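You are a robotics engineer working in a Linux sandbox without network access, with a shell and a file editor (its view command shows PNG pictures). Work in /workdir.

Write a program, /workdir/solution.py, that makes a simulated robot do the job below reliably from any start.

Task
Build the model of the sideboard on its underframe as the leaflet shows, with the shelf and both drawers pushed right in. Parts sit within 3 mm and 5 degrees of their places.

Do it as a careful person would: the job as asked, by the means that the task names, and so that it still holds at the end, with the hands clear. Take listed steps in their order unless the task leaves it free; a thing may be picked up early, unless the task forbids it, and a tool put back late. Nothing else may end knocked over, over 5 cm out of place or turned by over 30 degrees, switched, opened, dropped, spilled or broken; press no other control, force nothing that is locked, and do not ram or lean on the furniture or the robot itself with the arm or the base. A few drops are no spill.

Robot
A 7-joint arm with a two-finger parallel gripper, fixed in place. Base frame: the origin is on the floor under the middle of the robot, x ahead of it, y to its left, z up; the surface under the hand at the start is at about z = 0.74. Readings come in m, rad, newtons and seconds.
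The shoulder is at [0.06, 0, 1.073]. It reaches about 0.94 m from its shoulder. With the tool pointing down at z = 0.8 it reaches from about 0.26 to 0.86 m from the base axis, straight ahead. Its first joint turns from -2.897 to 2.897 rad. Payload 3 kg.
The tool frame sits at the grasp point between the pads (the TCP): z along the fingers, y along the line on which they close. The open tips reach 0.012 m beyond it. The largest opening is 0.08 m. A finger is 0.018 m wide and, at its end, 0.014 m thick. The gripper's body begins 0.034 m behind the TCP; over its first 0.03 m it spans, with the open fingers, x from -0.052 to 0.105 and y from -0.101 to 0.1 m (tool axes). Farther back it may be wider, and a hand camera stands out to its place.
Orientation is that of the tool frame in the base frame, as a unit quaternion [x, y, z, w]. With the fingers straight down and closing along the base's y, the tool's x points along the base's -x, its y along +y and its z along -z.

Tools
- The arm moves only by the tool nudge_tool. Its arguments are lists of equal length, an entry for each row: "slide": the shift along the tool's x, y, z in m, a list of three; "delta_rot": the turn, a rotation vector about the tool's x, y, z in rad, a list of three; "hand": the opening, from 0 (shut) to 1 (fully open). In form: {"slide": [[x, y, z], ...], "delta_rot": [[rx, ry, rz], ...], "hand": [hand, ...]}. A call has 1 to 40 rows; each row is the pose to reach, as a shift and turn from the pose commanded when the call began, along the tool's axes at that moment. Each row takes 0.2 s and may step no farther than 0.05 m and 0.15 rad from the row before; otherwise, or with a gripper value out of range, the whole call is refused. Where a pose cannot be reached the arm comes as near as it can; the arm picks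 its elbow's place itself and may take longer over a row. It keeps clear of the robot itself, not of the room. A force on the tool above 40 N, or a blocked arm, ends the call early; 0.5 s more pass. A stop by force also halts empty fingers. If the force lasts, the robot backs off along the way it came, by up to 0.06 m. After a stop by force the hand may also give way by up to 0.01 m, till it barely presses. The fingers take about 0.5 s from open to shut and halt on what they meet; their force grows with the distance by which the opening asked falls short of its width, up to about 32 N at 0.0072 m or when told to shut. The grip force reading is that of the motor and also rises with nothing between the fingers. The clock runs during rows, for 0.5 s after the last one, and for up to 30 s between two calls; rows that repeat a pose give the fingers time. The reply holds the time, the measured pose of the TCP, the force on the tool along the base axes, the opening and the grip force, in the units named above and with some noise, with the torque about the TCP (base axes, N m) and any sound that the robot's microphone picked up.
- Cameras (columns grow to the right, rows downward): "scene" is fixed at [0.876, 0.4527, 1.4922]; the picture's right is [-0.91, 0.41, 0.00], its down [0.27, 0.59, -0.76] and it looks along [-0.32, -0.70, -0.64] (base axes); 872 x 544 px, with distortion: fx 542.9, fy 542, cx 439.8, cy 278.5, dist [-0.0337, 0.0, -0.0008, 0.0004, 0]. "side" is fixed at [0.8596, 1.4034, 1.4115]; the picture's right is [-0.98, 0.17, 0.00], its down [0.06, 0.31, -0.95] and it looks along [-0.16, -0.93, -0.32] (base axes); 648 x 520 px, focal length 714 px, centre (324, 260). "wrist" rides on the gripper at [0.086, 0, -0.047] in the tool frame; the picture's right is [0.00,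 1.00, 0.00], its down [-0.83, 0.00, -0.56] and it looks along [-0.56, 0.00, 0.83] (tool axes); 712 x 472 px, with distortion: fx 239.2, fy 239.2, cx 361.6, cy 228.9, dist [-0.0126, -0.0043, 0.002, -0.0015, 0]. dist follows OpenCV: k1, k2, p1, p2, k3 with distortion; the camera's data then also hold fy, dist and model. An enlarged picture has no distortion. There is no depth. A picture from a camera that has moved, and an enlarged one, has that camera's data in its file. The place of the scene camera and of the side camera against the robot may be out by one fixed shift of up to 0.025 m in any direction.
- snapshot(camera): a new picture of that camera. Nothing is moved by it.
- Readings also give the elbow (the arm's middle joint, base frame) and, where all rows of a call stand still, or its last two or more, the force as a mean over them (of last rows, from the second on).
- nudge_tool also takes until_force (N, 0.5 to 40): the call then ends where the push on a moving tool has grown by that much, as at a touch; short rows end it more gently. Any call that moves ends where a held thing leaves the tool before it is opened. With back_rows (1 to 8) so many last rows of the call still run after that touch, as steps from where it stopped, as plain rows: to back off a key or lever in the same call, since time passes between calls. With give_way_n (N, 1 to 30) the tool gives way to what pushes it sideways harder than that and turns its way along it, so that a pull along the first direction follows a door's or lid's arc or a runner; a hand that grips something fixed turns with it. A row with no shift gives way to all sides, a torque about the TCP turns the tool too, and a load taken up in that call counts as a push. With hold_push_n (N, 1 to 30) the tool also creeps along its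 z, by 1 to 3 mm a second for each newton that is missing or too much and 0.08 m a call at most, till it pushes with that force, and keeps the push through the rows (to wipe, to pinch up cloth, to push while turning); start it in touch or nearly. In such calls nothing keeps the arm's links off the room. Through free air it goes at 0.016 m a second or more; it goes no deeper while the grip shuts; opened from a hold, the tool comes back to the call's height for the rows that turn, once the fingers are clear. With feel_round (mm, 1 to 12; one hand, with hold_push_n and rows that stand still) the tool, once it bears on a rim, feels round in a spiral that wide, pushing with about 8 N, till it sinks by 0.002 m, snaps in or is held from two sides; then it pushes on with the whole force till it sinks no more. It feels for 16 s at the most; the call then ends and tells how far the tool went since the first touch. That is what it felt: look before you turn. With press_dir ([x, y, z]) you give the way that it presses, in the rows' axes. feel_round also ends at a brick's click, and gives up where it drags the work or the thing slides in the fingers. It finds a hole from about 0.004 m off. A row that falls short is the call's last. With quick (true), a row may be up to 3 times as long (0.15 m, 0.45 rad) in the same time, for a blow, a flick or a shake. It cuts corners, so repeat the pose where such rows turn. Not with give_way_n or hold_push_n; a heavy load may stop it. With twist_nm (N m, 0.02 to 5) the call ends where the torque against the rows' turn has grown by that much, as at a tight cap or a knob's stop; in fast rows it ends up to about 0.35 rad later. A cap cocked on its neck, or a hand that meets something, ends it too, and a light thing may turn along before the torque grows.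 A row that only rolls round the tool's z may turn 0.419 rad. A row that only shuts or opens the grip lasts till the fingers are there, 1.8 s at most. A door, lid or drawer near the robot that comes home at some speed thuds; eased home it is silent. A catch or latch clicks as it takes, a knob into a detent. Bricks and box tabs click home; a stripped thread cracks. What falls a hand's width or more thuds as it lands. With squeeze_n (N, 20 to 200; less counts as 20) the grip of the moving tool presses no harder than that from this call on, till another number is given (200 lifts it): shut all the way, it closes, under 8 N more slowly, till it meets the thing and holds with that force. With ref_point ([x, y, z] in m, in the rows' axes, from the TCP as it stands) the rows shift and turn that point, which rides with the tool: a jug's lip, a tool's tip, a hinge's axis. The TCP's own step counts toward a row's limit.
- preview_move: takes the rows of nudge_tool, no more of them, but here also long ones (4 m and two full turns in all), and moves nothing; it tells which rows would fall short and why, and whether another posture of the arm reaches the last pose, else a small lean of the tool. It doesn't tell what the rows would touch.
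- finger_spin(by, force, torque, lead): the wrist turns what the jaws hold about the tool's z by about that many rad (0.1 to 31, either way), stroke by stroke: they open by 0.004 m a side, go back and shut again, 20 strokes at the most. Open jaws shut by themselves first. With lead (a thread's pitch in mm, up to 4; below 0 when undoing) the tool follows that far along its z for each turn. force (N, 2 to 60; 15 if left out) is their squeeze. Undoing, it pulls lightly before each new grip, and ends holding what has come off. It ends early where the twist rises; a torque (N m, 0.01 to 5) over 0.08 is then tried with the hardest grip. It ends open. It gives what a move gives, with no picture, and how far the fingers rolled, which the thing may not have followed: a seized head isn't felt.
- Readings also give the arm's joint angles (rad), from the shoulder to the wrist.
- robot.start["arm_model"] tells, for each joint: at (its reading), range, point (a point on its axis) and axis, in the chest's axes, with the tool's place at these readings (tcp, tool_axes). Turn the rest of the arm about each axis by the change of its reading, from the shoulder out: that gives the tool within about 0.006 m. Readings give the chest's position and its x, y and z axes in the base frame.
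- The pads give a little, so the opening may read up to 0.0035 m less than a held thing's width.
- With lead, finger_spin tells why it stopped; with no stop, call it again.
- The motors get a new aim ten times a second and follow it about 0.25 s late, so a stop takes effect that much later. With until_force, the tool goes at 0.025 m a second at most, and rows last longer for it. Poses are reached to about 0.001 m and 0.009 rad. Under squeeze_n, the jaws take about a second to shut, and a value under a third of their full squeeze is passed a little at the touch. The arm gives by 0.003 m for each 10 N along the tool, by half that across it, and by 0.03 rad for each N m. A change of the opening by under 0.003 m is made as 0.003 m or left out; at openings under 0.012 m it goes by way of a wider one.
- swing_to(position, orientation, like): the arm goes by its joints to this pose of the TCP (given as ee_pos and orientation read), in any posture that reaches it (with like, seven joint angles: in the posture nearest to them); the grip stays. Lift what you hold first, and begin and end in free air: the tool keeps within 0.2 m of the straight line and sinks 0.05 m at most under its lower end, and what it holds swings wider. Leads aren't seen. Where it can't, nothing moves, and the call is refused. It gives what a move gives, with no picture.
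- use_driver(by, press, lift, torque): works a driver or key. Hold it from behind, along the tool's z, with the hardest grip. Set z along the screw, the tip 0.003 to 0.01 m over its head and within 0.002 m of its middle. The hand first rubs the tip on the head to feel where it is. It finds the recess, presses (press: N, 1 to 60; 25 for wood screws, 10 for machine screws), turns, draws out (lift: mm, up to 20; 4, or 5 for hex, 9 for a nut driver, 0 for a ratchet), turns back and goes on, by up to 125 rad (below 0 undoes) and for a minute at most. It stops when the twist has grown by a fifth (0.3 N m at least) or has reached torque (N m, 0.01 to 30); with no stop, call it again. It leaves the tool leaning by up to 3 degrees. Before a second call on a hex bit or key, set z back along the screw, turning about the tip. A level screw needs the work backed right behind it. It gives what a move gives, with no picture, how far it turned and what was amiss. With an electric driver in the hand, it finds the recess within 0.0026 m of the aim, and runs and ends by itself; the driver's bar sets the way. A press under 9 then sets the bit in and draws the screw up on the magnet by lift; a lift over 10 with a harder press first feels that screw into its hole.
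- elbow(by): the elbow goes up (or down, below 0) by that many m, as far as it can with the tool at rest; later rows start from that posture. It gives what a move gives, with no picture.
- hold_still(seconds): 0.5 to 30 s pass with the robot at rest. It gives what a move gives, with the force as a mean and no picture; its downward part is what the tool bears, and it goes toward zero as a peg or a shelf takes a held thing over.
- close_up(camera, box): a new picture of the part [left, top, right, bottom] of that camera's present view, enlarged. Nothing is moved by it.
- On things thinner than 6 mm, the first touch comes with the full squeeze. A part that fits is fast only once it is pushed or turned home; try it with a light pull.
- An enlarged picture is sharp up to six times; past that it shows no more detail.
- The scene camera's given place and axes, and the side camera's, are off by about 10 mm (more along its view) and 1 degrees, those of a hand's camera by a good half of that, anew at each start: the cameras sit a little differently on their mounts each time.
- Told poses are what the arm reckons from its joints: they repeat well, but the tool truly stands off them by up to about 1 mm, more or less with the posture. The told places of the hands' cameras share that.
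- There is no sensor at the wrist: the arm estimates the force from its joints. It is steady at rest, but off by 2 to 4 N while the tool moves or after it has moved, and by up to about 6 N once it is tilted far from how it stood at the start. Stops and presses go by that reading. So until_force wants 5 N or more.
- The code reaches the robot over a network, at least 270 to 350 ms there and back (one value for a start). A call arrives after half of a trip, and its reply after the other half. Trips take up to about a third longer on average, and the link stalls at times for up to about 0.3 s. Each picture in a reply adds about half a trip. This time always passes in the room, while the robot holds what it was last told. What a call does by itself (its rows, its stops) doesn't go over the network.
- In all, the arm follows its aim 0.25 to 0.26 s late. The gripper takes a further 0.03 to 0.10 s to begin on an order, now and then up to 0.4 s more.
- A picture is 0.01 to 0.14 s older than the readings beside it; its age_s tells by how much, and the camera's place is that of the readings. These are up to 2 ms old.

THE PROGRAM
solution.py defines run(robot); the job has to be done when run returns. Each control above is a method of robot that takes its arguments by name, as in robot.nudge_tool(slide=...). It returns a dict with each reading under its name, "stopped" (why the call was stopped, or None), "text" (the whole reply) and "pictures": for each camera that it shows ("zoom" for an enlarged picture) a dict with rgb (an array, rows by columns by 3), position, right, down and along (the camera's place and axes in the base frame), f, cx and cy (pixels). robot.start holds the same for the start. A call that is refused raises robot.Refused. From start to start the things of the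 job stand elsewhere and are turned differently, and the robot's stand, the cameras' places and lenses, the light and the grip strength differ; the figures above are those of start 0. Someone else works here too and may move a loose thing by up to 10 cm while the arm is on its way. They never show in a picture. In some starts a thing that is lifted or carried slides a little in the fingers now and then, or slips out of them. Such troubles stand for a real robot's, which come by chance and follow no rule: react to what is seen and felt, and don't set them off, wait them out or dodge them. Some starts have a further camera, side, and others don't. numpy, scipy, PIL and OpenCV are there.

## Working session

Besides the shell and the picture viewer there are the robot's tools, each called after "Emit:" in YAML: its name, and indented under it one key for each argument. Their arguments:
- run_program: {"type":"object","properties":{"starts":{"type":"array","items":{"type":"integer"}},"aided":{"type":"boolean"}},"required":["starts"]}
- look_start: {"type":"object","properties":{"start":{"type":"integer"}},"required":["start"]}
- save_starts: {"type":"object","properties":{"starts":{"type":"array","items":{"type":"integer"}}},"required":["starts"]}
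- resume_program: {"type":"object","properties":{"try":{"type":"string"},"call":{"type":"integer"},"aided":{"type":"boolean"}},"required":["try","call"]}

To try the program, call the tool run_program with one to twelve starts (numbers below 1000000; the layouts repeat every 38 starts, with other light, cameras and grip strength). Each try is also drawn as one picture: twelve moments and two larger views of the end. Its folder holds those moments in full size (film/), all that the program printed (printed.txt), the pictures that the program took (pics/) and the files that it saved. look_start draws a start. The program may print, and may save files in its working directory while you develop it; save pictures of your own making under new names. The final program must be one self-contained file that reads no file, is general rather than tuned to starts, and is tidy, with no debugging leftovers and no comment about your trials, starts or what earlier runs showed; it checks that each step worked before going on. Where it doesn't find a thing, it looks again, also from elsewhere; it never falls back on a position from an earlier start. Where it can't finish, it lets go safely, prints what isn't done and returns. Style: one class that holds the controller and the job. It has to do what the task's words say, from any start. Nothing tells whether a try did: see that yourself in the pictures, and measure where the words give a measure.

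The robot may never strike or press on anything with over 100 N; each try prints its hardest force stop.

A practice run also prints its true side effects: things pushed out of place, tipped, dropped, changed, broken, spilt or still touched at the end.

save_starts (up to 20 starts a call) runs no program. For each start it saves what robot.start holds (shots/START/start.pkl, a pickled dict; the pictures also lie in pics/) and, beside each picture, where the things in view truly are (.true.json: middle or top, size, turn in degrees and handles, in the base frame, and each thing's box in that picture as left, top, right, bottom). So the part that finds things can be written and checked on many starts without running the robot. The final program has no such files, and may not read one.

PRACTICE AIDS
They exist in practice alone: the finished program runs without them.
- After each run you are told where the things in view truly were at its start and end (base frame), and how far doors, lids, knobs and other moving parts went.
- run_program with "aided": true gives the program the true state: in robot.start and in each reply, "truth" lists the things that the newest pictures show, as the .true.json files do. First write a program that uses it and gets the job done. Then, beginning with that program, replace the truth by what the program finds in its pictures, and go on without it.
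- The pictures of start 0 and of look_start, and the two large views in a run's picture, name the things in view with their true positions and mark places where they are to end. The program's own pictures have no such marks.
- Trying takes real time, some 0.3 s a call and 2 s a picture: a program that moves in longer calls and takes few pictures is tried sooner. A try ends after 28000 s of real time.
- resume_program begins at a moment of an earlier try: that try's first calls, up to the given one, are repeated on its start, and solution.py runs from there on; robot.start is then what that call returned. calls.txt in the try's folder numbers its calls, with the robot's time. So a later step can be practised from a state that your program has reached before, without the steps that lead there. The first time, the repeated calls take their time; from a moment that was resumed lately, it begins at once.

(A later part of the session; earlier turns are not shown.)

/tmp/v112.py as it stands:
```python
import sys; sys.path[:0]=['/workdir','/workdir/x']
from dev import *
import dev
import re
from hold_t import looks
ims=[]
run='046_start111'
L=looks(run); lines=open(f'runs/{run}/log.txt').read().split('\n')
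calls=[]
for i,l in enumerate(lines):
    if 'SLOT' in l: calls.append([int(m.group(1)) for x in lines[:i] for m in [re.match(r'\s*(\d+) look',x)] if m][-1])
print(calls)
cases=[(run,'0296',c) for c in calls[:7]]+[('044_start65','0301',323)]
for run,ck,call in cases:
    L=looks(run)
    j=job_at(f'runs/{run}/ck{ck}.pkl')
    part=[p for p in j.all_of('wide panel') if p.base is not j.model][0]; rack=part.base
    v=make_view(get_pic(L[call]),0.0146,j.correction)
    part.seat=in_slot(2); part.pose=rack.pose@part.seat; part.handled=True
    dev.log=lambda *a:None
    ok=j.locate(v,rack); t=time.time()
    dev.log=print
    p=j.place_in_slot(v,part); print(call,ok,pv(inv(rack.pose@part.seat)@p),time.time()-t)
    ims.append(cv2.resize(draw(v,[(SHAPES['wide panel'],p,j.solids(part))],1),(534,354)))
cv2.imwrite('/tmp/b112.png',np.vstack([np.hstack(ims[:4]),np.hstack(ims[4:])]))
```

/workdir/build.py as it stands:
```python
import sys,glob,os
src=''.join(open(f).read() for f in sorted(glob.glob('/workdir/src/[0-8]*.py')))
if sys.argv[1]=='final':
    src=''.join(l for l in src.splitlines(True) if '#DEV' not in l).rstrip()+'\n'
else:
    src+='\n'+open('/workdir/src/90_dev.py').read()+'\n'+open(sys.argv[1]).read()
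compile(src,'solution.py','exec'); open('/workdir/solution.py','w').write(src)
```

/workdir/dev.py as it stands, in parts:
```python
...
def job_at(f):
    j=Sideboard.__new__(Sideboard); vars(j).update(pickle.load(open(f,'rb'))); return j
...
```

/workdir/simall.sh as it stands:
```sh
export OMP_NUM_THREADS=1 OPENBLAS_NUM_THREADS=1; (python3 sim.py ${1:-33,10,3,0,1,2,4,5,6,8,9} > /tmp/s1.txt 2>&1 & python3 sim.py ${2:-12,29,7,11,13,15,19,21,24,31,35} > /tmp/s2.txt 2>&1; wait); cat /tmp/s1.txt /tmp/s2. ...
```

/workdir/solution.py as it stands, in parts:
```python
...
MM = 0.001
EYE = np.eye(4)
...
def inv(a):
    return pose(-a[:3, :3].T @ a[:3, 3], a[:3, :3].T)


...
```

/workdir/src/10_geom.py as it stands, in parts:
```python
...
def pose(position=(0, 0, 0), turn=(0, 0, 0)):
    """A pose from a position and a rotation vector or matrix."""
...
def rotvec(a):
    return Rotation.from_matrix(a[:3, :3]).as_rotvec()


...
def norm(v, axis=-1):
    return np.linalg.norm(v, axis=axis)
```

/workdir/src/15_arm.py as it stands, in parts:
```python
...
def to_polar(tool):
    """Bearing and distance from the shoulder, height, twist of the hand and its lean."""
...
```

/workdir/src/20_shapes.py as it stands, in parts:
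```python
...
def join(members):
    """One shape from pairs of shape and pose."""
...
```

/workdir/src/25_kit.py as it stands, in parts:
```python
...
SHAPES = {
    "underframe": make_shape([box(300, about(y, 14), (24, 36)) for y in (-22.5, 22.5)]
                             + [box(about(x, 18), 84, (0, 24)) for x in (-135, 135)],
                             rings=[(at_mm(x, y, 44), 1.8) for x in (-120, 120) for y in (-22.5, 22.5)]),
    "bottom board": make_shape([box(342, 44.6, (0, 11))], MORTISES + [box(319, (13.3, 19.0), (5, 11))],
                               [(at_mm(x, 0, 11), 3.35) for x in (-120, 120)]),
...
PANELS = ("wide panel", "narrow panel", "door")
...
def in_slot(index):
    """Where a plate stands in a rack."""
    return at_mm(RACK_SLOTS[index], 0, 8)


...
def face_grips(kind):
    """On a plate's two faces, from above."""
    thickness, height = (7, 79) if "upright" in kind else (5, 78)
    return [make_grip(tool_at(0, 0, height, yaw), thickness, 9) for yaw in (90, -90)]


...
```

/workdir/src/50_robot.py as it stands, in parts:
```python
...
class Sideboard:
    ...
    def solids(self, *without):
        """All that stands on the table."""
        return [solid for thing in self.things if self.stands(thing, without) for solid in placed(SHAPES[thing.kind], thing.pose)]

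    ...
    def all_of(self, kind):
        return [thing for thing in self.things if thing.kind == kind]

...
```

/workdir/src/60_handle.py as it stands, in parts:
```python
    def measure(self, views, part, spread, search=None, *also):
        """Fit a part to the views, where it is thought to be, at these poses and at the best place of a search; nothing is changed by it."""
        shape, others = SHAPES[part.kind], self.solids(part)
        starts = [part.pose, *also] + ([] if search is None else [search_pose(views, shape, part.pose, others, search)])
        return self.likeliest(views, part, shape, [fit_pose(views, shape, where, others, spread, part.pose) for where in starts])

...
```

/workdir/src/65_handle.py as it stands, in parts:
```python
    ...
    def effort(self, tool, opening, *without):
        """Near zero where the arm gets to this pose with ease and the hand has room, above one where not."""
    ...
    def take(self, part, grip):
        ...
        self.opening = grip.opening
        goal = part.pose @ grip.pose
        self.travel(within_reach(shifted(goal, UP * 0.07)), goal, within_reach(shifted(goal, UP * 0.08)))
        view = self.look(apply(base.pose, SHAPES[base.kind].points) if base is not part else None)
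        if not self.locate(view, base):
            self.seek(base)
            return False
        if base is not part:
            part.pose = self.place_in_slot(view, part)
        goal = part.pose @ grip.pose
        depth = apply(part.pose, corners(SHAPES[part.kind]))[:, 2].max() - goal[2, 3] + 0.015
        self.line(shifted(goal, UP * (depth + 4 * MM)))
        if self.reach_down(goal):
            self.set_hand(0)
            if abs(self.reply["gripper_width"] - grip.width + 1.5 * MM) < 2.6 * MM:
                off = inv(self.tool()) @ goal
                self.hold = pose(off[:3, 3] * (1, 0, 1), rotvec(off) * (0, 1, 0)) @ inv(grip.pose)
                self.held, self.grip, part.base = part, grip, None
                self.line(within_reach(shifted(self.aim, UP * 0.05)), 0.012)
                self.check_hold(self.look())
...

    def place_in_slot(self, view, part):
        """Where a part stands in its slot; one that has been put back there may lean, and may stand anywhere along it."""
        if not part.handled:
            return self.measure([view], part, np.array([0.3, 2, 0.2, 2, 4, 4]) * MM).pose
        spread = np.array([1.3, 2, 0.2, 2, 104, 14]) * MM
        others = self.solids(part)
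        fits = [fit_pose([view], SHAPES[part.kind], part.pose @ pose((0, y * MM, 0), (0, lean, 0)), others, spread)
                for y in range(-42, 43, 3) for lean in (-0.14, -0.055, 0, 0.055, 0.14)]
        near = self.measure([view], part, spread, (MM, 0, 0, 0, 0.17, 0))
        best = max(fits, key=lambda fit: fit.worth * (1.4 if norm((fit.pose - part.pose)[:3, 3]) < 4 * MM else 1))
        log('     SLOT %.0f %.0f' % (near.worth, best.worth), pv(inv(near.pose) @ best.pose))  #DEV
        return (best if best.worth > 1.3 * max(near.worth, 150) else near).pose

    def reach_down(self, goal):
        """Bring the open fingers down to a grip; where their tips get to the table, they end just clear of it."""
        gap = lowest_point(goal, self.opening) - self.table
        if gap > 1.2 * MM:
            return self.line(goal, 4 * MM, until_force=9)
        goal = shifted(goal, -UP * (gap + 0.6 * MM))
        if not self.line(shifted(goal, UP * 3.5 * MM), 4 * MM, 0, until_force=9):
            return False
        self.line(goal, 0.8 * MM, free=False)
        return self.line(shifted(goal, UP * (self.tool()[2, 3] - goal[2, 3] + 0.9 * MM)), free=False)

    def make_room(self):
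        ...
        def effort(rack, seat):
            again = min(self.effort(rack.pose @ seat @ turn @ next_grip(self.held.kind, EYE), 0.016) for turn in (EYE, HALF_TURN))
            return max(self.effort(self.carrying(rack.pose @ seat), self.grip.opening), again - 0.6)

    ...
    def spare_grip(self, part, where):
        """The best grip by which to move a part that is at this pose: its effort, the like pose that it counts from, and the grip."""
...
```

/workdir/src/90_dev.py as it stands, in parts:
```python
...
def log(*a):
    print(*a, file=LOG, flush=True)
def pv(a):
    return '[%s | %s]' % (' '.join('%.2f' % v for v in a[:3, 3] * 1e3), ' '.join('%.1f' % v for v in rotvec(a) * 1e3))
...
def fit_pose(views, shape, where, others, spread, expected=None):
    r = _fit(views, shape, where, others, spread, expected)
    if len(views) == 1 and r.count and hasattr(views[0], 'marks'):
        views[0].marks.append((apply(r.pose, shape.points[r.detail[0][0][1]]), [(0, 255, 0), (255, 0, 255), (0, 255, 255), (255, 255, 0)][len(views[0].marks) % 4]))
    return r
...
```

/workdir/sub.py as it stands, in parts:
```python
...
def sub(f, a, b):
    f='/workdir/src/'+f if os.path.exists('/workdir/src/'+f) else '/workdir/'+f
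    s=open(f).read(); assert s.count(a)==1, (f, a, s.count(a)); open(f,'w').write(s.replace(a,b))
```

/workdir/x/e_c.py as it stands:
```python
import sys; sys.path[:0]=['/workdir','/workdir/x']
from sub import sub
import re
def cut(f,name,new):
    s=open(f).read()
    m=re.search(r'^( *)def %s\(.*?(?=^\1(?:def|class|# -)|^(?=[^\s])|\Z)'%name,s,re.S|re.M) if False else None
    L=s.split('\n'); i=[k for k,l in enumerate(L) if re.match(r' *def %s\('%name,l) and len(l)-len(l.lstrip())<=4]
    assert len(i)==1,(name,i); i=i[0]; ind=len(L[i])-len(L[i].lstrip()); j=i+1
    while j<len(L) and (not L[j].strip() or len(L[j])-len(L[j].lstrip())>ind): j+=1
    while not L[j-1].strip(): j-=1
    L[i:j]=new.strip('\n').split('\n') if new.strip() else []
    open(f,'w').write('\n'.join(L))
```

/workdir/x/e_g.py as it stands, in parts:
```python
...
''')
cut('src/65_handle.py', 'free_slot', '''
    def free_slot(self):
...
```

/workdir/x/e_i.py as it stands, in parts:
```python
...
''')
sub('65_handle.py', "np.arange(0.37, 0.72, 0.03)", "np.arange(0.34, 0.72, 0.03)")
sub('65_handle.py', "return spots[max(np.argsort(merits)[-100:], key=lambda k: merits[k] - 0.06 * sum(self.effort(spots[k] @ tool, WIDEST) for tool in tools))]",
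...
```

View /tmp/b113.png

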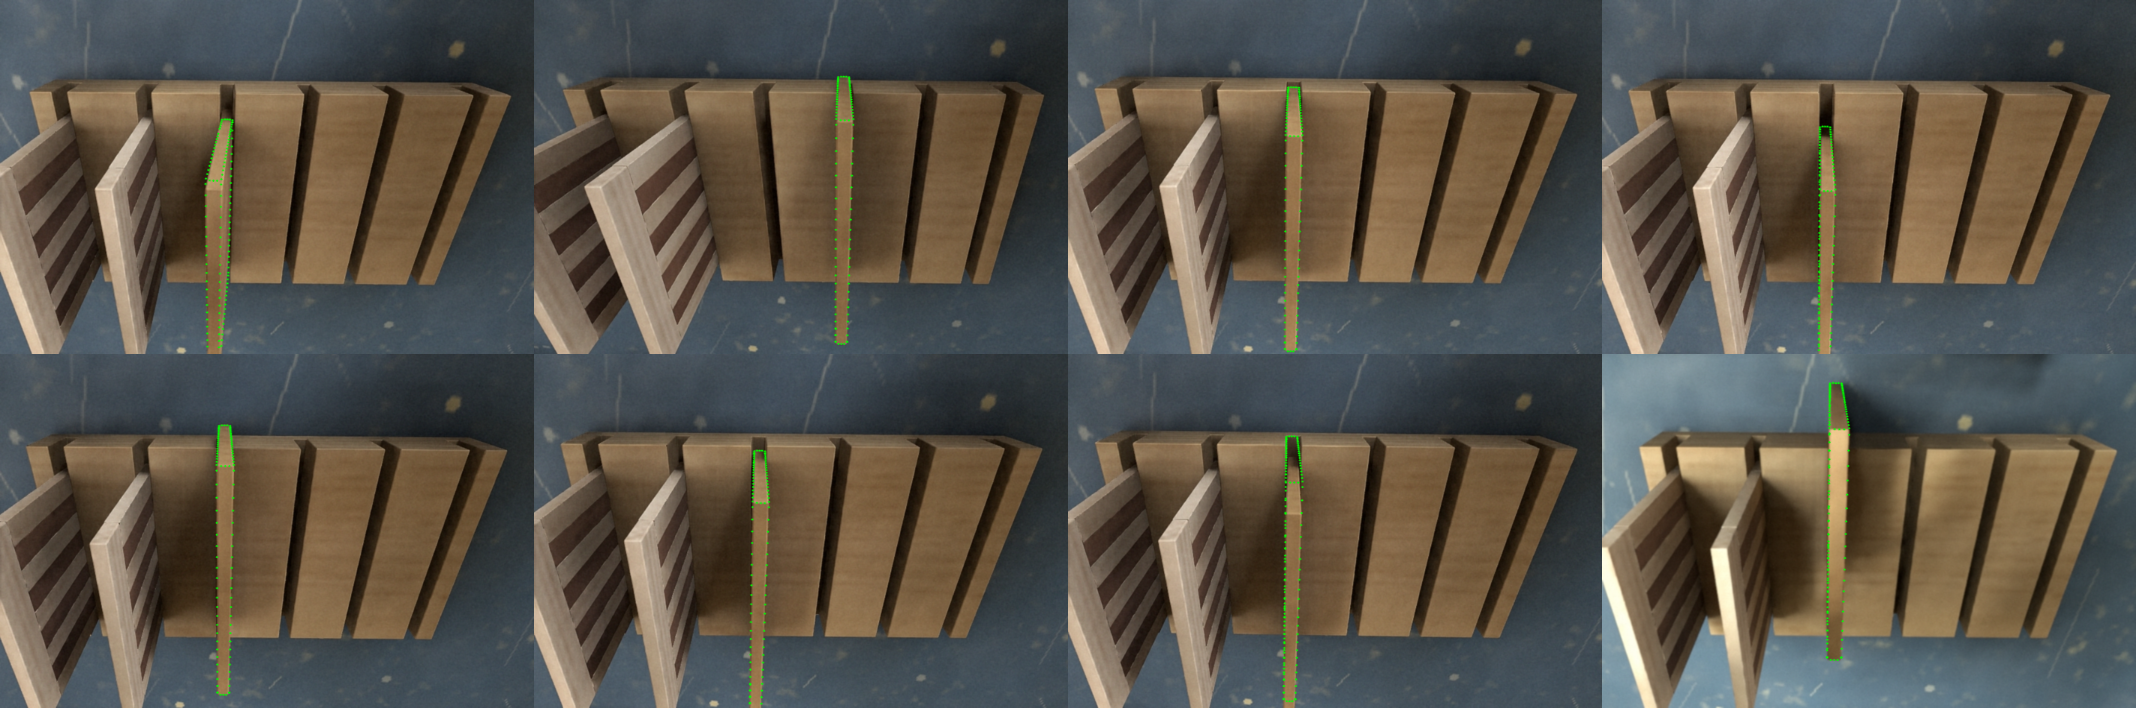

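```bash
cd /workdir && python3 - <<'E'
import sys; sys.path[:0]=['/workdir','/workdir/x']
from e_c import sub, cut
cut('src/65_handle.py','place_in_slot','''    def place_in_slot(self, view, part):
        """Where a part stands in its slot; one that has been put back there may lean, and may stand anywhere along it or on its side."""
        def along_slot(rest):
            shape, others = join([(SHAPES[part.kind], rest)]), self.solids(part)
            fits = [fit_pose([view], shape, part.pose @ pose((0, y * MM, 0), (0, lean, 0)), others, spread)
                    for y in range(-42, 43, 3) for lean in (-0.14, -0.055, 0, 0.055, 0.14)]
            fit = max(fits, key=lambda fit: fit.worth * (1.4 if rest is EYE and norm((fit.pose - part.pose)[:3, 3]) < 4 * MM else 1))
            fit.pose = fit.pose @ rest
            return fit

        if not part.handled or abs(part.pose[2, 2]) < 0.5:
            return self.measure([view], part, np.array([0.3, 2, 0.2, 2, 4, 4]) * MM).pose
        spread = np.array([1.3, 2, 0.2, 2, 104, 14]) * MM
        near, far = self.measure([view], part, spread, (MM, 0, 0, 0, 0.17, 0)), along_slot(EYE)
        log('     SLOT %.0f %.0f' % (near.worth, far.worth), pv(inv(near.pose) @ far.pose))  #DEV
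        best = far if far.worth > 1.3 * max(near.worth, 150) else near
        if part.kind in PANELS and part.base is not self.model and best.worth < 400:
            _, width, height = np.ptp(SHAPES[part.kind].hull, axis=0)
            sideways = along_slot(pose((0, height / 2, width / 2), (np.pi / 2, 0, 0)))
            log('     SLOT side %.0f' % sideways.worth)  #DEV
            best = sideways if sideways.worth > 1.8 * max(best.worth, 250) else best
        return best.pose

''')
sub('65_handle.py','''            part.pose = self.place_in_slot(view, part)
''','''            part.pose = self.place_in_slot(view, part)
            if norm(rotvec(inv(goal) @ part.pose @ grip.pose)) > 1:
                return False
''')
E
grep -n "def place_in_slot" -B3 -A28 src/65_handle.py | cut -c1-150 | tail -12
sed -i 's/calls\[:7\]/calls[3:10]/; s/part.seat=in_slot(2); part.pose=rack.pose@part.seat; part.handled=True/part.seat=in_slot(min(range(6),key=lambda k:abs(apply(inv(v.tool),(rack.pose@in_slot(k))[:3,3])[1]))); part.pose=rack.pose@part.seat; part.handled=True/' /tmp/v112.py
cat >> /tmp/v112.py <<'E'
run='046_start111'
j=job_at(f'runs/{run}/ck0296.pkl'); part=[p for p in j.all_of('wide panel') if p.base is not j.model][0]; rack=part.base
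part.pose=rack.pose@in_slot(2)@pose((0,0.047,0.0383),(np.pi/2,0,0))
print([j.effort(part.pose@g.pose,g.opening,part) for g in face_grips('wide panel')])
e,w,g=j.spare_grip(part,part.pose); print(e,to_polar(w@g.pose),(inv(g.pose))[2,2])
E
python3 /tmp/v112.py | grep -v likeliest
```

```text
62-            _, width, height = np.ptp(SHAPES[part.kind].hull, axis=0)
63-            sideways = along_slot(pose((0, height / 2, width / 2), (np.pi / 2, 0, 0)))
64-            log('     SLOT side %.0f' % sideways.worth)  #DEV
65-            best = sideways if sideways.worth > 1.8 * max(best.worth, 250) else best
66-        return best.pose
67-
68-    def reach_down(self, goal):
69-        """Bring the open fingers down to a grip; where their tips get to the table, they end just clear of it."""
70-        gap = lowest_point(goal, self.opening) - self.table
71-        if gap > 1.2 * MM:
72-            return self.line(goal, 4 * MM, until_force=9)
73-        goal = shifted(goal, -UP * (gap + 0.6 * MM))
[144, 178, 212, 322, 390, 408, 426, 444, 462, 480, 600, 644]
     SLOT 88 562 [0.26 -0.12 0.01 | 1.3 -50.6 2.3]
322 True [0.40 0.13 0.02 | 1.4 -51.9 -0.1] 0.7889378070831299
     SLOT -10 190 [3.13 0.12 0.14 | -0.4 -77.8 18.2]
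     SLOT side 626
390 True [-0.49 52.62 38.32 | 1570.6 4.5 -0.4] 1.545215129852295
     SLOT 4 202 [0.19 -1.77 0.09 | -0.5 48.1 9.9]
     SLOT side 578
408 True [-0.18 47.32 38.39 | 1572.5 -1.3 4.8] 1.5940372943878174
     SLOT 297 305 [0.04 -0.01 -0.01 | -0.0 -0.4 -0.7]
     SLOT side 540
426 True [-0.06 30.05 38.40 | 1572.4 7.8 -6.4] 1.6116085052490234
     SLOT 118 219 [1.58 -0.03 0.14 | 0.1 -60.2 6.3]
     SLOT side 612
444 True [0.02 55.34 38.37 | 1573.1 3.5 6.7] 1.6757798194885254
     SLOT 159 200 [-0.29 0.10 0.05 | -1.0 55.0 -3.4]
     SLOT side 543
462 True [0.32 43.63 38.38 | 1572.3 -6.8 -3.3] 1.5574581623077393
     SLOT 84 257 [0.25 -25.70 0.05 | 0.7 7.9 15.2]
     SLOT side 520
480 True [-0.48 49.62 38.23 | 1570.0 7.3 -7.4] 1.5747075080871582
     SLOT 237 668 [0.08 31.68 0.06 | 0.0 -1.0 0.3]
323 True [-0.15 33.78 0.04 | -0.2 0.2 -0.8] 0.8206779956817627
[np.float64(45.51026470539523), np.float64(17.70862071132976)]
0.651477385223322 [-1.24  0.69  0.82  2.22 -0.63 -0.47] -0.7071067811865475
```

```bash
cd /workdir && cp -r src old/src_047 && python3 build.py x/full.py && python3 -c "import ast;ast.parse(open('solution.py').read())" && tail -5 solution.py && time bash simall.sh 35 25
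```

```text
    job.flush(); log('END real %.0f' % (time.time() - T0))

def main(s):
    s.build()
    s.ext(s.model.pose[:3,3]+[0,0,0.08],0.22)
35 rows 2504 swivels 12 t 57 [upright, upright, upright, wide panel, drawer, drawer]  17:room@T>take=.007 COSTS  R 0.60
25 rows 2281 swivels 22 t 63 [narrow panel, wide panel, drawer]  9:FORE@reach_down=.006 9:FORE@take=.006 10:FORE@reach_down=.003 10:FORE@take=.003 16:room@T>sight=.007 COSTS  R 0.61
real	1m3.595s
user	1m59.918s
sys	0m0.441s
```

Emit:
run_program:
  starts: [149,98,101,124,123,89,95,141,88,90,91,92]

```text
start 149: the program ran to its end; ended at 1151 s after 566 calls; force stops 0; side effects: none; picture: runs/047_start149/film.png
truly, at the start (base frame, m): model underframe middle [0.539, -0.365, 0.762], turned -139.0 degrees; bottom board middle [0.58, -0.133, 0.746], turned -136.0 degrees; top board middle [0.537, -0.072, 0.746], turned -132.0 degrees; bottom board middle [0.328, -0.417, 0.746], turned 45.0 degrees; top board middle [0.217, -0.383, 0.746], turned -131.0 degrees; upright middle [0.849, -0.176, 0.801], turned 131.0 degrees; upright middle [0.872, -0.203, 0.801], turned 131.0 degrees; grooved upright middle [0.803, -0.124, 0.801], turned 131.0 degrees; grooved upright middle [0.826, -0.15, 0.801], turned 131.0 degrees; upright middle [0.895, -0.229, 0.801], turned 131.0 degrees; wide back panel middle [0.267, -0.687, 0.795], turned -124.0 degrees; narrow back panel middle [0.296, -0.707, 0.795], turned -124.0 degrees; narrow back panel middle [0.325, -0.726, 0.795], turned -124.0 degrees; wide back panel middle [0.354, -0.746, 0.795], turned -124.0 degrees; striped model door middle [0.209, -0.648, 0.795], turned -124.0 degrees; striped model door middle [0.238, -0.668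, 0.795], turned -124.0 degrees
truly, at the end (base frame, m): model underframe middle [0.54, -0.366, 0.762], turned -140.0 degrees; bottom board middle [0.525, -0.349, 0.781], turned -140.0 degrees; top board middle [0.525, -0.349, 0.878], turned -140.0 degrees; bottom board middle [0.554, -0.383, 0.781], turned 40.0 degrees; top board middle [0.555, -0.384, 0.878], turned 40.0 degrees; upright middle [0.599, -0.316, 0.83], turned 41.0 degrees; upright middle [0.664, -0.261, 0.83], turned 40.0 degrees; grooved upright middle [0.54, -0.366, 0.83], turned -140.0 degrees; grooved upright middle [0.48, -0.417, 0.83], turned 41.0 degrees; upright middle [0.416, -0.472, 0.83], turned 40.0 degrees; wide back panel middle [0.657, -0.318, 0.828], turned 40.0 degrees; narrow back panel middle [0.595, -0.371, 0.828], turned 40.0 degrees; narrow back panel middle [0.536, -0.421, 0.828], turned 40.0 degrees; wide back panel middle [0.473, -0.474, 0.828], turned 40.0 degrees; striped model door middle [0.607, -0.259, 0.828], turned 40.0 degrees; striped model door middle [0.423, -0.415, 0.828], turned 40.0 degrees
The sideboard is built.

start 98: the program ran to its end; ended at 1093 s after 556 calls; force stops 0; side effects: none; picture: runs/047_start98/film.png
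truly, at the start (base frame, m): model underframe middle [0.599, -0.091, 0.762], turned -102.0 degrees; bottom board middle [0.427, 0.102, 0.746], turned -82.0 degrees; top board middle [0.335, 0.089, 0.746], turned -88.0 degrees; bottom board middle [0.438, -0.334, 0.746], turned 80.0 degrees; top board middle [0.323, -0.285, 0.746], turned -92.0 degrees; upright middle [0.665, 0.302, 0.801], turned 173.0 degrees; upright middle [0.699, 0.297, 0.801], turned 173.0 degrees; grooved upright middle [0.595, 0.311, 0.801], turned 173.0 degrees; grooved upright middle [0.63, 0.306, 0.801], turned 173.0 degrees; upright middle [0.734, 0.293, 0.801], turned 173.0 degrees; wide back panel middle [0.644, -0.489, 0.795], turned -92.0 degrees; narrow back panel middle [0.679, -0.49, 0.795], turned -92.0 degrees; narrow back panel middle [0.714, -0.492, 0.795], turned -92.0 degrees; wide back panel middle [0.748, -0.493, 0.795], turned -92.0 degrees; striped model door middle [0.574, -0.487, 0.795], turned -92.0 degrees; striped model door middle [0.609, -0.488, 0.795], turned -92.0 degrees
truly, at the end (base frame, m): model underframe middle [0.601, -0.092, 0.762], turned -103.0 degrees; bottom board middle [0.622, -0.097, 0.781], turned 77.0 degrees; top board middle [0.623, -0.097, 0.878], turned -103.0 degrees; bottom board middle [0.579, -0.088, 0.781], turned -103.0 degrees; top board middle [0.579, -0.088, 0.879], turned 77.0 degrees; upright middle [0.618, -0.016, 0.83], turned 77.0 degrees; upright middle [0.636, 0.067, 0.83], turned 78.0 degrees; grooved upright middle [0.601, -0.092, 0.83], turned -103.0 degrees; grooved upright middle [0.584, -0.169, 0.83], turned 78.0 degrees; upright middle [0.565, -0.252, 0.83], turned 77.0 degrees; wide back panel middle [0.665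, 0.017, 0.828], turned 78.0 degrees; narrow back panel middle [0.647, -0.063, 0.828], turned 77.0 degrees; narrow back panel middle [0.631, -0.139, 0.828], turned -103.0 degrees; wide back panel middle [0.612, -0.218, 0.828], turned -103.0 degrees; striped model door middle [0.589, 0.033, 0.828], turned 77.0 degrees; striped model door middle [0.536, -0.201, 0.828], turned -103.0 degrees
The sideboard is built.

start 101: the program ran to its end; ended at 1061 s after 506 calls; force stops 0; side effects: none; picture: runs/047_start101/film.png
truly, at the start (base frame, m): model underframe middle [0.561, 0.338, 0.762], turned -71.0 degrees; bottom board middle [0.279, 0.385, 0.746], turned -42.0 degrees; top board middle [0.256, 0.285, 0.746], turned -40.0 degrees; bottom board middle [0.577, 0.091, 0.746], turned 134.0 degrees; top board middle [0.545, 0.031, 0.746], turned -45.0 degrees; upright middle [0.315, 0.669, 0.801], turned -136.0 degrees; upright middle [0.34, 0.693, 0.801], turned -136.0 degrees; grooved upright middle [0.264, 0.62, 0.801], turned -136.0 degrees; grooved upright middle [0.29, 0.645, 0.801], turned -136.0 degrees; upright middle [0.365, 0.718, 0.801], turned -136.0 degrees; wide back panel middle [0.823, 0.077, 0.795], turned -38.0 degrees; narrow back panel middle [0.844, 0.105, 0.795], turned -38.0 degrees; narrow back panel middle [0.865, 0.133, 0.795], turned -38.0 degrees; wide back panel middle [0.887, 0.161, 0.795], turned -38.0 degrees; striped model door middle [0.78, 0.022, 0.795], turned -38.0 degrees; striped model door middle [0.801, 0.05, 0.795], turned -38.0 degrees
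truly, at the end (base frame, m): model underframe middle [0.561, 0.339, 0.762], turned -70.0 degrees; bottom board middle [0.583, 0.346, 0.781], turned 110.0 degrees; top board middle [0.583, 0.347, 0.878], turned -70.0 degrees; bottom board middle [0.54, 0.331, 0.781], turned -70.0 degrees; top board middle [0.541, 0.331, 0.878], turned 110.0 degrees; upright middle [0.535, 0.412, 0.83], turned 110.0 degrees; upright middle [0.507, 0.492, 0.83], turned 110.0 degrees; grooved upright middle [0.562, 0.339, 0.83], turned -71.0 degrees; grooved upright middle [0.588, 0.265, 0.83], turned 110.0 degrees; upright middle [0.617, 0.185, 0.83], turned 109.0 degrees; wide back panel middle [0.558, 0.466, 0.828], turned 109.0 degrees; narrow back panel middle [0.585, 0.389, 0.828], turned 109.0 degrees; narrow back panel middle [0.612, 0.316, 0.828], turned 110.0 degrees; wide back panel middle [0.638, 0.238, 0.828], turned 110.0 degrees; striped model door middle [0.485, 0.439, 0.828], turned 110.0 degrees; striped model door middle [0.566, 0.212, 0.828], turned 109.0 degrees
The sideboard is built.

start 124: the program ran to its end; ended at 1038 s after 511 calls; force stops 0; side effects: none; picture: runs/047_start124/film.png
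truly, at the start (base frame, m): model underframe middle [0.461, -0.285, 0.762], turned -135.0 degrees; bottom board middle [0.455, -0.051, 0.746], turned -134.0 degrees; top board middle [0.418, 0.027, 0.746], turned -135.0 degrees; bottom board middle [0.192, -0.317, 0.746], turned 45.0 degrees; top board middle [0.116, -0.277, 0.746], turned -131.0 degrees; upright middle [0.738, -0.142, 0.801], turned 131.0 degrees; upright middle [0.761, -0.168, 0.801], turned 131.0 degrees; grooved upright middle [0.692, -0.089, 0.801], turned 131.0 degrees; grooved upright middle [0.715, -0.115, 0.801], turned 131.0 degrees; upright middle [0.784, -0.194, 0.801], turned 131.0 degrees; wide back panel middle [0.144, -0.603, 0.795], turned -112.0 degrees; narrow back panel middle [0.176, -0.616, 0.795], turned -112.0 degrees; narrow back panel middle [0.209, -0.629, 0.795], turned -112.0 degrees; wide back panel middle [0.241, -0.642, 0.795], turned -112.0 degrees; striped model door middle [0.079, -0.577, 0.795], turned -112.0 degrees; striped model door middle [0.111, -0.59, 0.795], turned -112.0 degrees
truly, at the end (base frame, m): model underframe middle [0.461, -0.286, 0.762], turned -135.0 degrees; bottom board middle [0.445, -0.27, 0.781], turned -135.0 degrees; top board middle [0.477, -0.303, 0.878], turned -135.0 degrees; bottom board middle [0.477, -0.302, 0.781], turned 45.0 degrees; top board middle [0.445, -0.271, 0.878], turned 45.0 degrees; upright middle [0.516, -0.231, 0.83], turned 45.0 degrees; upright middle [0.576, -0.172, 0.83], turned 45.0 degrees; grooved upright middle [0.461, -0.287, 0.83], turned -135.0 degrees; grooved upright middle [0.406, -0.342, 0.83], turned 45.0 degrees; upright middle [0.345, -0.402, 0.83], turned 45.0 degrees; wide back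 panel middle [0.573, -0.229, 0.828], turned 45.0 degrees; narrow back panel middle [0.515, -0.287, 0.828], turned 45.0 degrees; narrow back panel middle [0.461, -0.342, 0.828], turned 45.0 degrees; wide back panel middle [0.403, -0.399, 0.828], turned -135.0 degrees; striped model door middle [0.518, -0.174, 0.828], turned 45.0 degrees; striped model door middle [0.348, -0.344, 0.828], turned -135.0 degrees
The sideboard is built.

start 123: the program ran to its end; ended at 1068 s after 534 calls; force stops 0; side effects: none; picture: runs/047_start123/film.png
truly, at the start (base frame, m): model underframe middle [0.485, -0.313, 0.762], turned -115.0 degrees; bottom board middle [0.506, -0.088, 0.746], turned -135.0 degrees; top board middle [0.46, -0.037, 0.745], turned 42.0 degrees; bottom board middle [0.23, -0.364, 0.746], turned 45.0 degrees; top board middle [0.137, -0.355, 0.746], turned -133.0 degrees; upright middle [0.802, -0.135, 0.801], turned 162.0 degrees; upright middle [0.835, -0.146, 0.801], turned 162.0 degrees; grooved upright middle [0.735, -0.114, 0.801], turned 162.0 degrees; grooved upright middle [0.768, -0.125, 0.801], turned 162.0 degrees; upright middle [0.868, -0.157, 0.801], turned 162.0 degrees; wide back panel middle [0.204, -0.62, 0.795], turned -162.0 degrees; narrow back panel middle [0.215, -0.654, 0.795], turned -162.0 degrees; narrow back panel middle [0.226, -0.687, 0.795], turned -162.0 degrees; wide back panel middle [0.236, -0.72, 0.795], turned -162.0 degrees; striped model door middle [0.182, -0.554, 0.795], turned -162.0 degrees; striped model door middle [0.193, -0.587, 0.795], turned -162.0 degrees
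truly, at the end (base frame, m): model underframe middle [0.484, -0.314, 0.762], turned -115.0 degrees; bottom board middle [0.464, -0.304, 0.781], turned -115.0 degrees; top board middle [0.464, -0.304, 0.878], turned -115.0 degrees; bottom board middle [0.505, -0.323, 0.781], turned 65.0 degrees; top board middle [0.505, -0.323, 0.878], turned -115.0 degrees; upright middle [0.517, -0.242, 0.83], turned 66.0 degrees; upright middle [0.552, -0.165, 0.83], turned 66.0 degrees; grooved upright middle [0.485, -0.313, 0.83], turned -115.0 degrees; grooved upright middle [0.452, -0.384, 0.83], turned 66.0 degrees; upright middle [0.417, -0.461, 0.83], turned -114.0 degrees; wide back panel middle [0.57, -0.219, 0.828], turned 65.0 degrees; narrow back panel middle [0.536, -0.293, 0.828], turned -115.0 degrees; narrow back panel middle [0.504, -0.365, 0.828], turned -115.0 degrees; wide back panel middle [0.47, -0.439, 0.828], turned -115.0 degrees; striped model door middle [0.5, -0.187, 0.828], turned 66.0 degrees; striped model door middle [0.399, -0.407, 0.828], turned -115.0 degrees
Stopped: row 1 steps farther than a row can; nothing moved. Not done: upper drawer.

start 89: the program ran to its end; ended at 1048 s after 503 calls; force stops 0; side effects: none; picture: runs/047_start89/film.png
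truly, at the start (base frame, m): model underframe middle [0.471, 0.468, 0.762], turned 101.0 degrees; bottom board middle [0.225, 0.414, 0.746], turned -44.0 degrees; top board middle [0.158, 0.375, 0.746], turned -48.0 degrees; bottom board middle [0.538, 0.143, 0.746], turned 128.0 degrees; top board middle [0.434, 0.094, 0.746], turned -45.0 degrees; upright middle [0.2, 0.653, 0.801], turned -124.0 degrees; upright middle [0.219, 0.682, 0.801], turned -124.0 degrees; grooved upright middle [0.161, 0.595, 0.801], turned -124.0 degrees; grooved upright middle [0.181, 0.624, 0.801], turned -124.0 degrees; upright middle [0.238, 0.711, 0.801], turned -124.0 degrees; wide back panel middle [0.814, 0.151, 0.795], turned -16.0 degrees; narrow back panel middle [0.824, 0.185, 0.795], turned -16.0 degrees; narrow back panel middle [0.833, 0.219, 0.795], turned -16.0 degrees; wide back panel middle [0.843, 0.252, 0.795], turned -16.0 degrees; striped model door middle [0.795, 0.084, 0.795], turned -16.0 degrees; striped model door middle [0.804, 0.118, 0.795], turned -16.0 degrees
truly, at the end (base frame, m): model underframe middle [0.472, 0.468, 0.762], turned 101.0 degrees; bottom board middle [0.451, 0.463, 0.781], turned -79.0 degrees; top board middle [0.451, 0.463, 0.878], turned -79.0 degrees; bottom board middle [0.495, 0.472, 0.781], turned 101.0 degrees; top board middle [0.495, 0.471, 0.878], turned 101.0 degrees; upright middle [0.458, 0.544, 0.83], turned 101.0 degrees; upright middle [0.442, 0.627, 0.83], turned 101.0 degrees; grooved upright middle [0.473, 0.468, 0.83], turned -80.0 degrees; grooved upright middle [0.488, 0.391, 0.83], turned 101.0 degrees; upright middle [0.504, 0.307, 0.83], turned 101.0 degrees; wide back panel middle [0.488, 0.593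, 0.828], turned 101.0 degrees; narrow back panel middle [0.504, 0.512, 0.828], turned 101.0 degrees; narrow back panel middle [0.519, 0.436, 0.828], turned 101.0 degrees; wide back panel middle [0.534, 0.356, 0.828], turned 101.0 degrees; striped model door middle [0.412, 0.578, 0.828], turned 101.0 degrees; striped model door middle [0.458, 0.342, 0.828], turned 101.0 degrees
The sideboard is built.

start 95: the program ran to its end; ended at 1261 s after 602 calls; force stops 0; side effects: none; picture: runs/047_start95/film.png
truly, at the start (base frame, m): model underframe middle [0.492, 0.319, 0.762], turned -39.0 degrees; bottom board middle [0.283, 0.39, 0.746], turned -46.0 degrees; top board middle [0.239, 0.321, 0.746], turned -46.0 degrees; bottom board middle [0.564, 0.096, 0.746], turned 137.0 degrees; top board middle [0.486, 0.04, 0.746], turned -47.0 degrees; upright middle [0.261, 0.609, 0.801], turned -124.0 degrees; upright middle [0.281, 0.638, 0.801], turned -124.0 degrees; grooved upright middle [0.222, 0.551, 0.801], turned -124.0 degrees; grooved upright middle [0.242, 0.58, 0.801], turned -124.0 degrees; upright middle [0.3, 0.667, 0.801], turned -124.0 degrees; wide back panel middle [0.838, 0.1, 0.795], turned -45.0 degrees; narrow back panel middle [0.863, 0.125, 0.795], turned -45.0 degrees; narrow back panel middle [0.887, 0.15, 0.795], turned -45.0 degrees; wide back panel middle [0.912, 0.175, 0.795], turned -45.0 degrees; striped model door middle [0.789, 0.05, 0.795], turned -45.0 degrees; striped model door middle [0.813, 0.075, 0.795], turned -45.0 degrees
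truly, at the end (base frame, m): model underframe middle [0.493, 0.319, 0.762], turned -40.0 degrees; bottom board middle [0.507, 0.337, 0.781], turned 140.0 degrees; top board middle [0.507, 0.337, 0.878], turned 140.0 degrees; bottom board middle [0.479, 0.302, 0.781], turned -40.0 degrees; top board middle [0.479, 0.302, 0.878], turned -40.0 degrees; upright middle [0.433, 0.369, 0.83], turned 141.0 degrees; upright middle [0.367, 0.423, 0.83], turned 141.0 degrees; grooved upright middle [0.553, 0.269, 0.83], turned 141.0 degrees; grooved upright middle [0.493, 0.32, 0.83], turned -40.0 degrees; upright middle [0.618, 0.215, 0.83], turned 141.0 degrees; wide back panel middle [0.425, 0.426, 0.828], turned -40.0 degrees; narrow back panel middle [0.487, 0.375, 0.828], turned -40.0 degrees; narrow back panel middle [0.548, 0.325, 0.828], turned -40.0 degrees; wide back panel middle [0.61, 0.272, 0.828], turned -40.0 degrees; striped model door middle [0.376, 0.366, 0.828], turned -40.0 degrees; striped model door middle [0.561, 0.212, 0.828], turned -40.0 degrees
The sideboard is built.

start 141: the program ran to its end; ended at 1447 s after 697 calls; force stops 0; side effects: none; picture: runs/047_start141/film.png
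truly, at the start (base frame, m): model underframe middle [0.518, 0.4, 0.762], turned 158.0 degrees; bottom board middle [0.208, 0.487, 0.746], turned -46.0 degrees; top board middle [0.162, 0.384, 0.746], turned -40.0 degrees; bottom board middle [0.537, 0.167, 0.746], turned 134.0 degrees; top board middle [0.435, 0.136, 0.746], turned -49.0 degrees; upright middle [0.226, 0.711, 0.801], turned -117.0 degrees; upright middle [0.242, 0.743, 0.801], turned -117.0 degrees; grooved upright middle [0.195, 0.649, 0.801], turned -117.0 degrees; grooved upright middle [0.211, 0.68, 0.801], turned -117.0 degrees; upright middle [0.258, 0.774, 0.801], turned -117.0 degrees; wide back panel middle [0.777, 0.168, 0.795], turned -33.0 degrees; narrow back panel middle [0.796, 0.198, 0.795], turned -33.0 degrees; narrow back panel middle [0.815, 0.227, 0.795], turned -33.0 degrees; wide back panel middle [0.834, 0.256, 0.795], turned -33.0 degrees; striped model door middle [0.74, 0.109, 0.795], turned -33.0 degrees; striped model door middle [0.758, 0.139, 0.795], turned -33.0 degrees
truly, at the end (base frame, m): model underframe middle [0.52, 0.401, 0.762], turned 158.0 degrees; bottom board middle [0.512, 0.38, 0.781], turned -22.0 degrees; top board middle [0.529, 0.422, 0.878], turned 158.0 degrees; bottom board middle [0.529, 0.421, 0.781], turned 158.0 degrees; top board middle [0.512, 0.38, 0.878], turned -22.0 degrees; upright middle [0.449, 0.43, 0.83], turned 158.0 degrees; upright middle [0.37, 0.462, 0.83], turned 158.0 degrees; grooved upright middle [0.52, 0.401, 0.83], turned -22.0 degrees; grooved upright middle [0.593, 0.371, 0.83], turned 158.0 degrees; upright middle [0.672, 0.339, 0.83], turned -22.0 degrees; wide back panel middle [0.424, 0.482, 0.828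], turned -22.0 degrees; narrow back panel middle [0.499, 0.451, 0.828], turned -22.0 degrees; narrow back panel middle [0.572, 0.422, 0.828], turned -22.0 degrees; wide back panel middle [0.647, 0.391, 0.828], turned -22.0 degrees; striped model door middle [0.395, 0.41, 0.828], turned -22.0 degrees; striped model door middle [0.618, 0.319, 0.828], turned -22.0 degrees
The sideboard is built.

start 88: the program ran to its end; ended at 945 s after 469 calls; force stops 0; side effects: none; picture: runs/047_start88/film.png
truly, at the start (base frame, m): model underframe middle [0.455, -0.412, 0.762], turned -126.0 degrees; bottom board middle [0.529, -0.109, 0.746], turned -137.0 degrees; top board middle [0.452, -0.018, 0.745], turned 39.0 degrees; bottom board middle [0.259, -0.357, 0.746], turned 51.0 degrees; top board middle [0.111, -0.357, 0.745], turned 51.0 degrees; upright middle [0.738, -0.105, 0.801], turned 147.0 degrees; upright middle [0.768, -0.124, 0.801], turned 147.0 degrees; grooved upright middle [0.679, -0.067, 0.801], turned 147.0 degrees; grooved upright middle [0.709, -0.086, 0.801], turned 147.0 degrees; upright middle [0.797, -0.143, 0.801], turned 147.0 degrees; wide back panel middle [0.165, -0.629, 0.795], turned -148.0 degrees; narrow back panel middle [0.184, -0.658, 0.795], turned -148.0 degrees; narrow back panel middle [0.202, -0.688, 0.795], turned -148.0 degrees; wide back panel middle [0.221, -0.718, 0.795], turned -148.0 degrees; striped model door middle [0.129, -0.569, 0.795], turned -148.0 degrees; striped model door middle [0.147, -0.599, 0.795], turned -148.0 degrees
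truly, at the end (base frame, m): model underframe middle [0.456, -0.413, 0.762], turned -126.0 degrees; bottom board middle [0.439, -0.4, 0.781], turned -126.0 degrees; top board middle [0.439, -0.4, 0.878], turned -126.0 degrees; bottom board middle [0.475, -0.426, 0.781], turned 54.0 degrees; top board middle [0.475, -0.427, 0.878], turned 54.0 degrees; upright middle [0.503, -0.35, 0.83], turned 54.0 degrees; upright middle [0.553, -0.282, 0.83], turned 54.0 degrees; grooved upright middle [0.457, -0.413, 0.83], turned -127.0 degrees; grooved upright middle [0.41, -0.476, 0.83], turned 54.0 degrees; upright middle [0.36, -0.544, 0.83], turned 54.0 degrees; wide back panel middle [0.56, -0.339, 0.828], turned 54.0 degrees; narrow back panel middle [0.511, -0.404, 0.828], turned -127.0 degrees; narrow back panel middle [0.465, -0.468, 0.828], turned -126.0 degrees; wide back panel middle [0.416, -0.533, 0.828], turned -126.0 degrees; striped model door middle [0.497, -0.293, 0.828], turned 53.0 degrees; striped model door middle [0.354, -0.487, 0.828], turned -127.0 degrees
The sideboard is built.

start 90: the program ran to its end; ended at 1386 s after 679 calls; force stops 0; side effects: none; picture: runs/047_start90/film.png
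truly, at the start (base frame, m): model underframe middle [0.438, 0.424, 0.762], turned -42.0 degrees; bottom board middle [0.231, 0.431, 0.746], turned -51.0 degrees; top board middle [0.146, 0.4, 0.746], turned -47.0 degrees; bottom board middle [0.516, 0.17, 0.746], turned 136.0 degrees; top board middle [0.438, 0.102, 0.746], turned -37.0 degrees; upright middle [0.206, 0.717, 0.801], turned -135.0 degrees; upright middle [0.231, 0.742, 0.801], turned -135.0 degrees; grooved upright middle [0.157, 0.667, 0.801], turned -135.0 degrees; grooved upright middle [0.181, 0.692, 0.801], turned -135.0 degrees; upright middle [0.255, 0.766, 0.801], turned -135.0 degrees; wide back panel middle [0.754, 0.139, 0.795], turned -51.0 degrees; narrow back panel middle [0.781, 0.161, 0.795], turned -51.0 degrees; narrow back panel middle [0.809, 0.183, 0.795], turned -51.0 degrees; wide back panel middle [0.836, 0.205, 0.795], turned -51.0 degrees; striped model door middle [0.699, 0.096, 0.795], turned -51.0 degrees; striped model door middle [0.726, 0.118, 0.795], turned -51.0 degrees
truly, at the end (base frame, m): model underframe middle [0.441, 0.423, 0.762], turned -42.0 degrees; bottom board middle [0.456, 0.44, 0.781], turned 138.0 degrees; top board middle [0.426, 0.406, 0.878], turned -42.0 degrees; bottom board middle [0.426, 0.406, 0.781], turned -42.0 degrees; top board middle [0.456, 0.44, 0.878], turned 138.0 degrees; upright middle [0.383, 0.476, 0.83], turned 138.0 degrees; upright middle [0.32, 0.533, 0.83], turned 138.0 degrees; grooved upright middle [0.441, 0.423, 0.83], turned -42.0 degrees; grooved upright middle [0.499, 0.371, 0.83], turned 138.0 degrees; upright middle [0.562, 0.314, 0.83], turned -42.0 degrees; wide back panel middle [0.378, 0.533, 0.828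], turned 138.0 degrees; narrow back panel middle [0.438, 0.478, 0.828], turned 138.0 degrees; narrow back panel middle [0.496, 0.426, 0.828], turned -42.0 degrees; wide back panel middle [0.556, 0.371, 0.828], turned 138.0 degrees; striped model door middle [0.326, 0.476, 0.828], turned 138.0 degrees; striped model door middle [0.504, 0.314, 0.828], turned 138.0 degrees
The sideboard is built.

start 91: the program ran to its end; ended at 1439 s after 680 calls; force stops 0; side effects: none; picture: runs/047_start91/film.png
truly, at the start (base frame, m): model underframe middle [0.481, 0.448, 0.762], turned -22.0 degrees; bottom board middle [0.195, 0.463, 0.746], turned -54.0 degrees; top board middle [0.123, 0.378, 0.745], turned -48.0 degrees; bottom board middle [0.479, 0.226, 0.746], turned 140.0 degrees; top board middle [0.465, 0.072, 0.745], turned 133.0 degrees; upright middle [0.216, 0.727, 0.801], turned -127.0 degrees; upright middle [0.237, 0.755, 0.801], turned -127.0 degrees; grooved upright middle [0.175, 0.671, 0.801], turned -127.0 degrees; grooved upright middle [0.195, 0.699, 0.801], turned -127.0 degrees; upright middle [0.258, 0.783, 0.801], turned -127.0 degrees; wide back panel middle [0.748, 0.121, 0.795], turned -59.0 degrees; narrow back panel middle [0.778, 0.139, 0.795], turned -59.0 degrees; narrow back panel middle [0.807, 0.157, 0.795], turned -59.0 degrees; wide back panel middle [0.837, 0.175, 0.795], turned -59.0 degrees; striped model door middle [0.688, 0.084, 0.795], turned -59.0 degrees; striped model door middle [0.718, 0.103, 0.795], turned -59.0 degrees
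truly, at the end (base frame, m): model underframe middle [0.482, 0.45, 0.762], turned -22.0 degrees; bottom board middle [0.49, 0.471, 0.781], turned 158.0 degrees; top board middle [0.491, 0.472, 0.878], turned 158.0 degrees; bottom board middle [0.473, 0.43, 0.781], turned -22.0 degrees; top board middle [0.474, 0.43, 0.878], turned 158.0 degrees; upright middle [0.409, 0.48, 0.83], turned 158.0 degrees; upright middle [0.331, 0.512, 0.83], turned 158.0 degrees; grooved upright middle [0.482, 0.451, 0.83], turned -22.0 degrees; grooved upright middle [0.555, 0.421, 0.83], turned 158.0 degrees; upright middle [0.633, 0.39, 0.83], turned -22.0 degrees; wide back panel middle [0.384, 0.531, 0.828], turned -22.0 degrees; narrow back panel middle [0.46, 0.501, 0.828], turned -22.0 degrees; narrow back panel middle [0.532, 0.473, 0.828], turned -22.0 degrees; wide back panel middle [0.608, 0.441, 0.828], turned -22.0 degrees; striped model door middle [0.356, 0.46, 0.828], turned -22.0 degrees; striped model door middle [0.579, 0.369, 0.828], turned -22.0 degrees
The sideboard is built.

start 92: the program ran to its end; ended at 1157 s after 589 calls; force stops 0; side effects: none; picture: runs/047_start92/film.png
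truly, at the start (base frame, m): model underframe middle [0.459, -0.375, 0.762], turned 46.0 degrees; bottom board middle [0.512, -0.094, 0.745], turned -131.0 degrees; top board middle [0.391, -0.054, 0.746], turned -135.0 degrees; bottom board middle [0.239, -0.381, 0.746], turned 34.0 degrees; top board middle [0.131, -0.347, 0.746], turned -135.0 degrees; upright middle [0.74, -0.1, 0.801], turned 129.0 degrees; upright middle [0.762, -0.127, 0.801], turned 129.0 degrees; grooved upright middle [0.696, -0.045, 0.801], turned 129.0 degrees; grooved upright middle [0.718, -0.072, 0.801], turned 129.0 degrees; upright middle [0.784, -0.154, 0.801], turned 129.0 degrees; wide back panel middle [0.234, -0.642, 0.795], turned -140.0 degrees; narrow back panel middle [0.256, -0.668, 0.795], turned -140.0 degrees; narrow back panel middle [0.279, -0.695, 0.795], turned -140.0 degrees; wide back panel middle [0.302, -0.722, 0.795], turned -140.0 degrees; striped model door middle [0.189, -0.588, 0.795], turned -140.0 degrees; striped model door middle [0.211, -0.615, 0.795], turned -140.0 degrees
truly, at the end (base frame, m): model underframe middle [0.46, -0.377, 0.762], turned 46.0 degrees; bottom board middle [0.444, -0.361, 0.781], turned -134.0 degrees; top board middle [0.476, -0.392, 0.878], turned -134.0 degrees; bottom board middle [0.476, -0.392, 0.781], turned 46.0 degrees; top board middle [0.444, -0.361, 0.878], turned 46.0 degrees; upright middle [0.514, -0.32, 0.83], turned 46.0 degrees; upright middle [0.573, -0.259, 0.83], turned 46.0 degrees; grooved upright middle [0.46, -0.376, 0.83], turned -134.0 degrees; grooved upright middle [0.406, -0.433, 0.83], turned 46.0 degrees; upright middle [0.347, -0.494, 0.83], turned 46.0 degrees; wide back panel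 middle [0.571, -0.317, 0.828], turned 46.0 degrees; narrow back panel middle [0.515, -0.375, 0.828], turned 46.0 degrees; narrow back panel middle [0.461, -0.432, 0.828], turned -134.0 degrees; wide back panel middle [0.404, -0.49, 0.828], turned -134.0 degrees; striped model door middle [0.515, -0.263, 0.828], turned 46.0 degrees; striped model door middle [0.348, -0.437, 0.828], turned -134.0 degrees
The sideboard is built.
```

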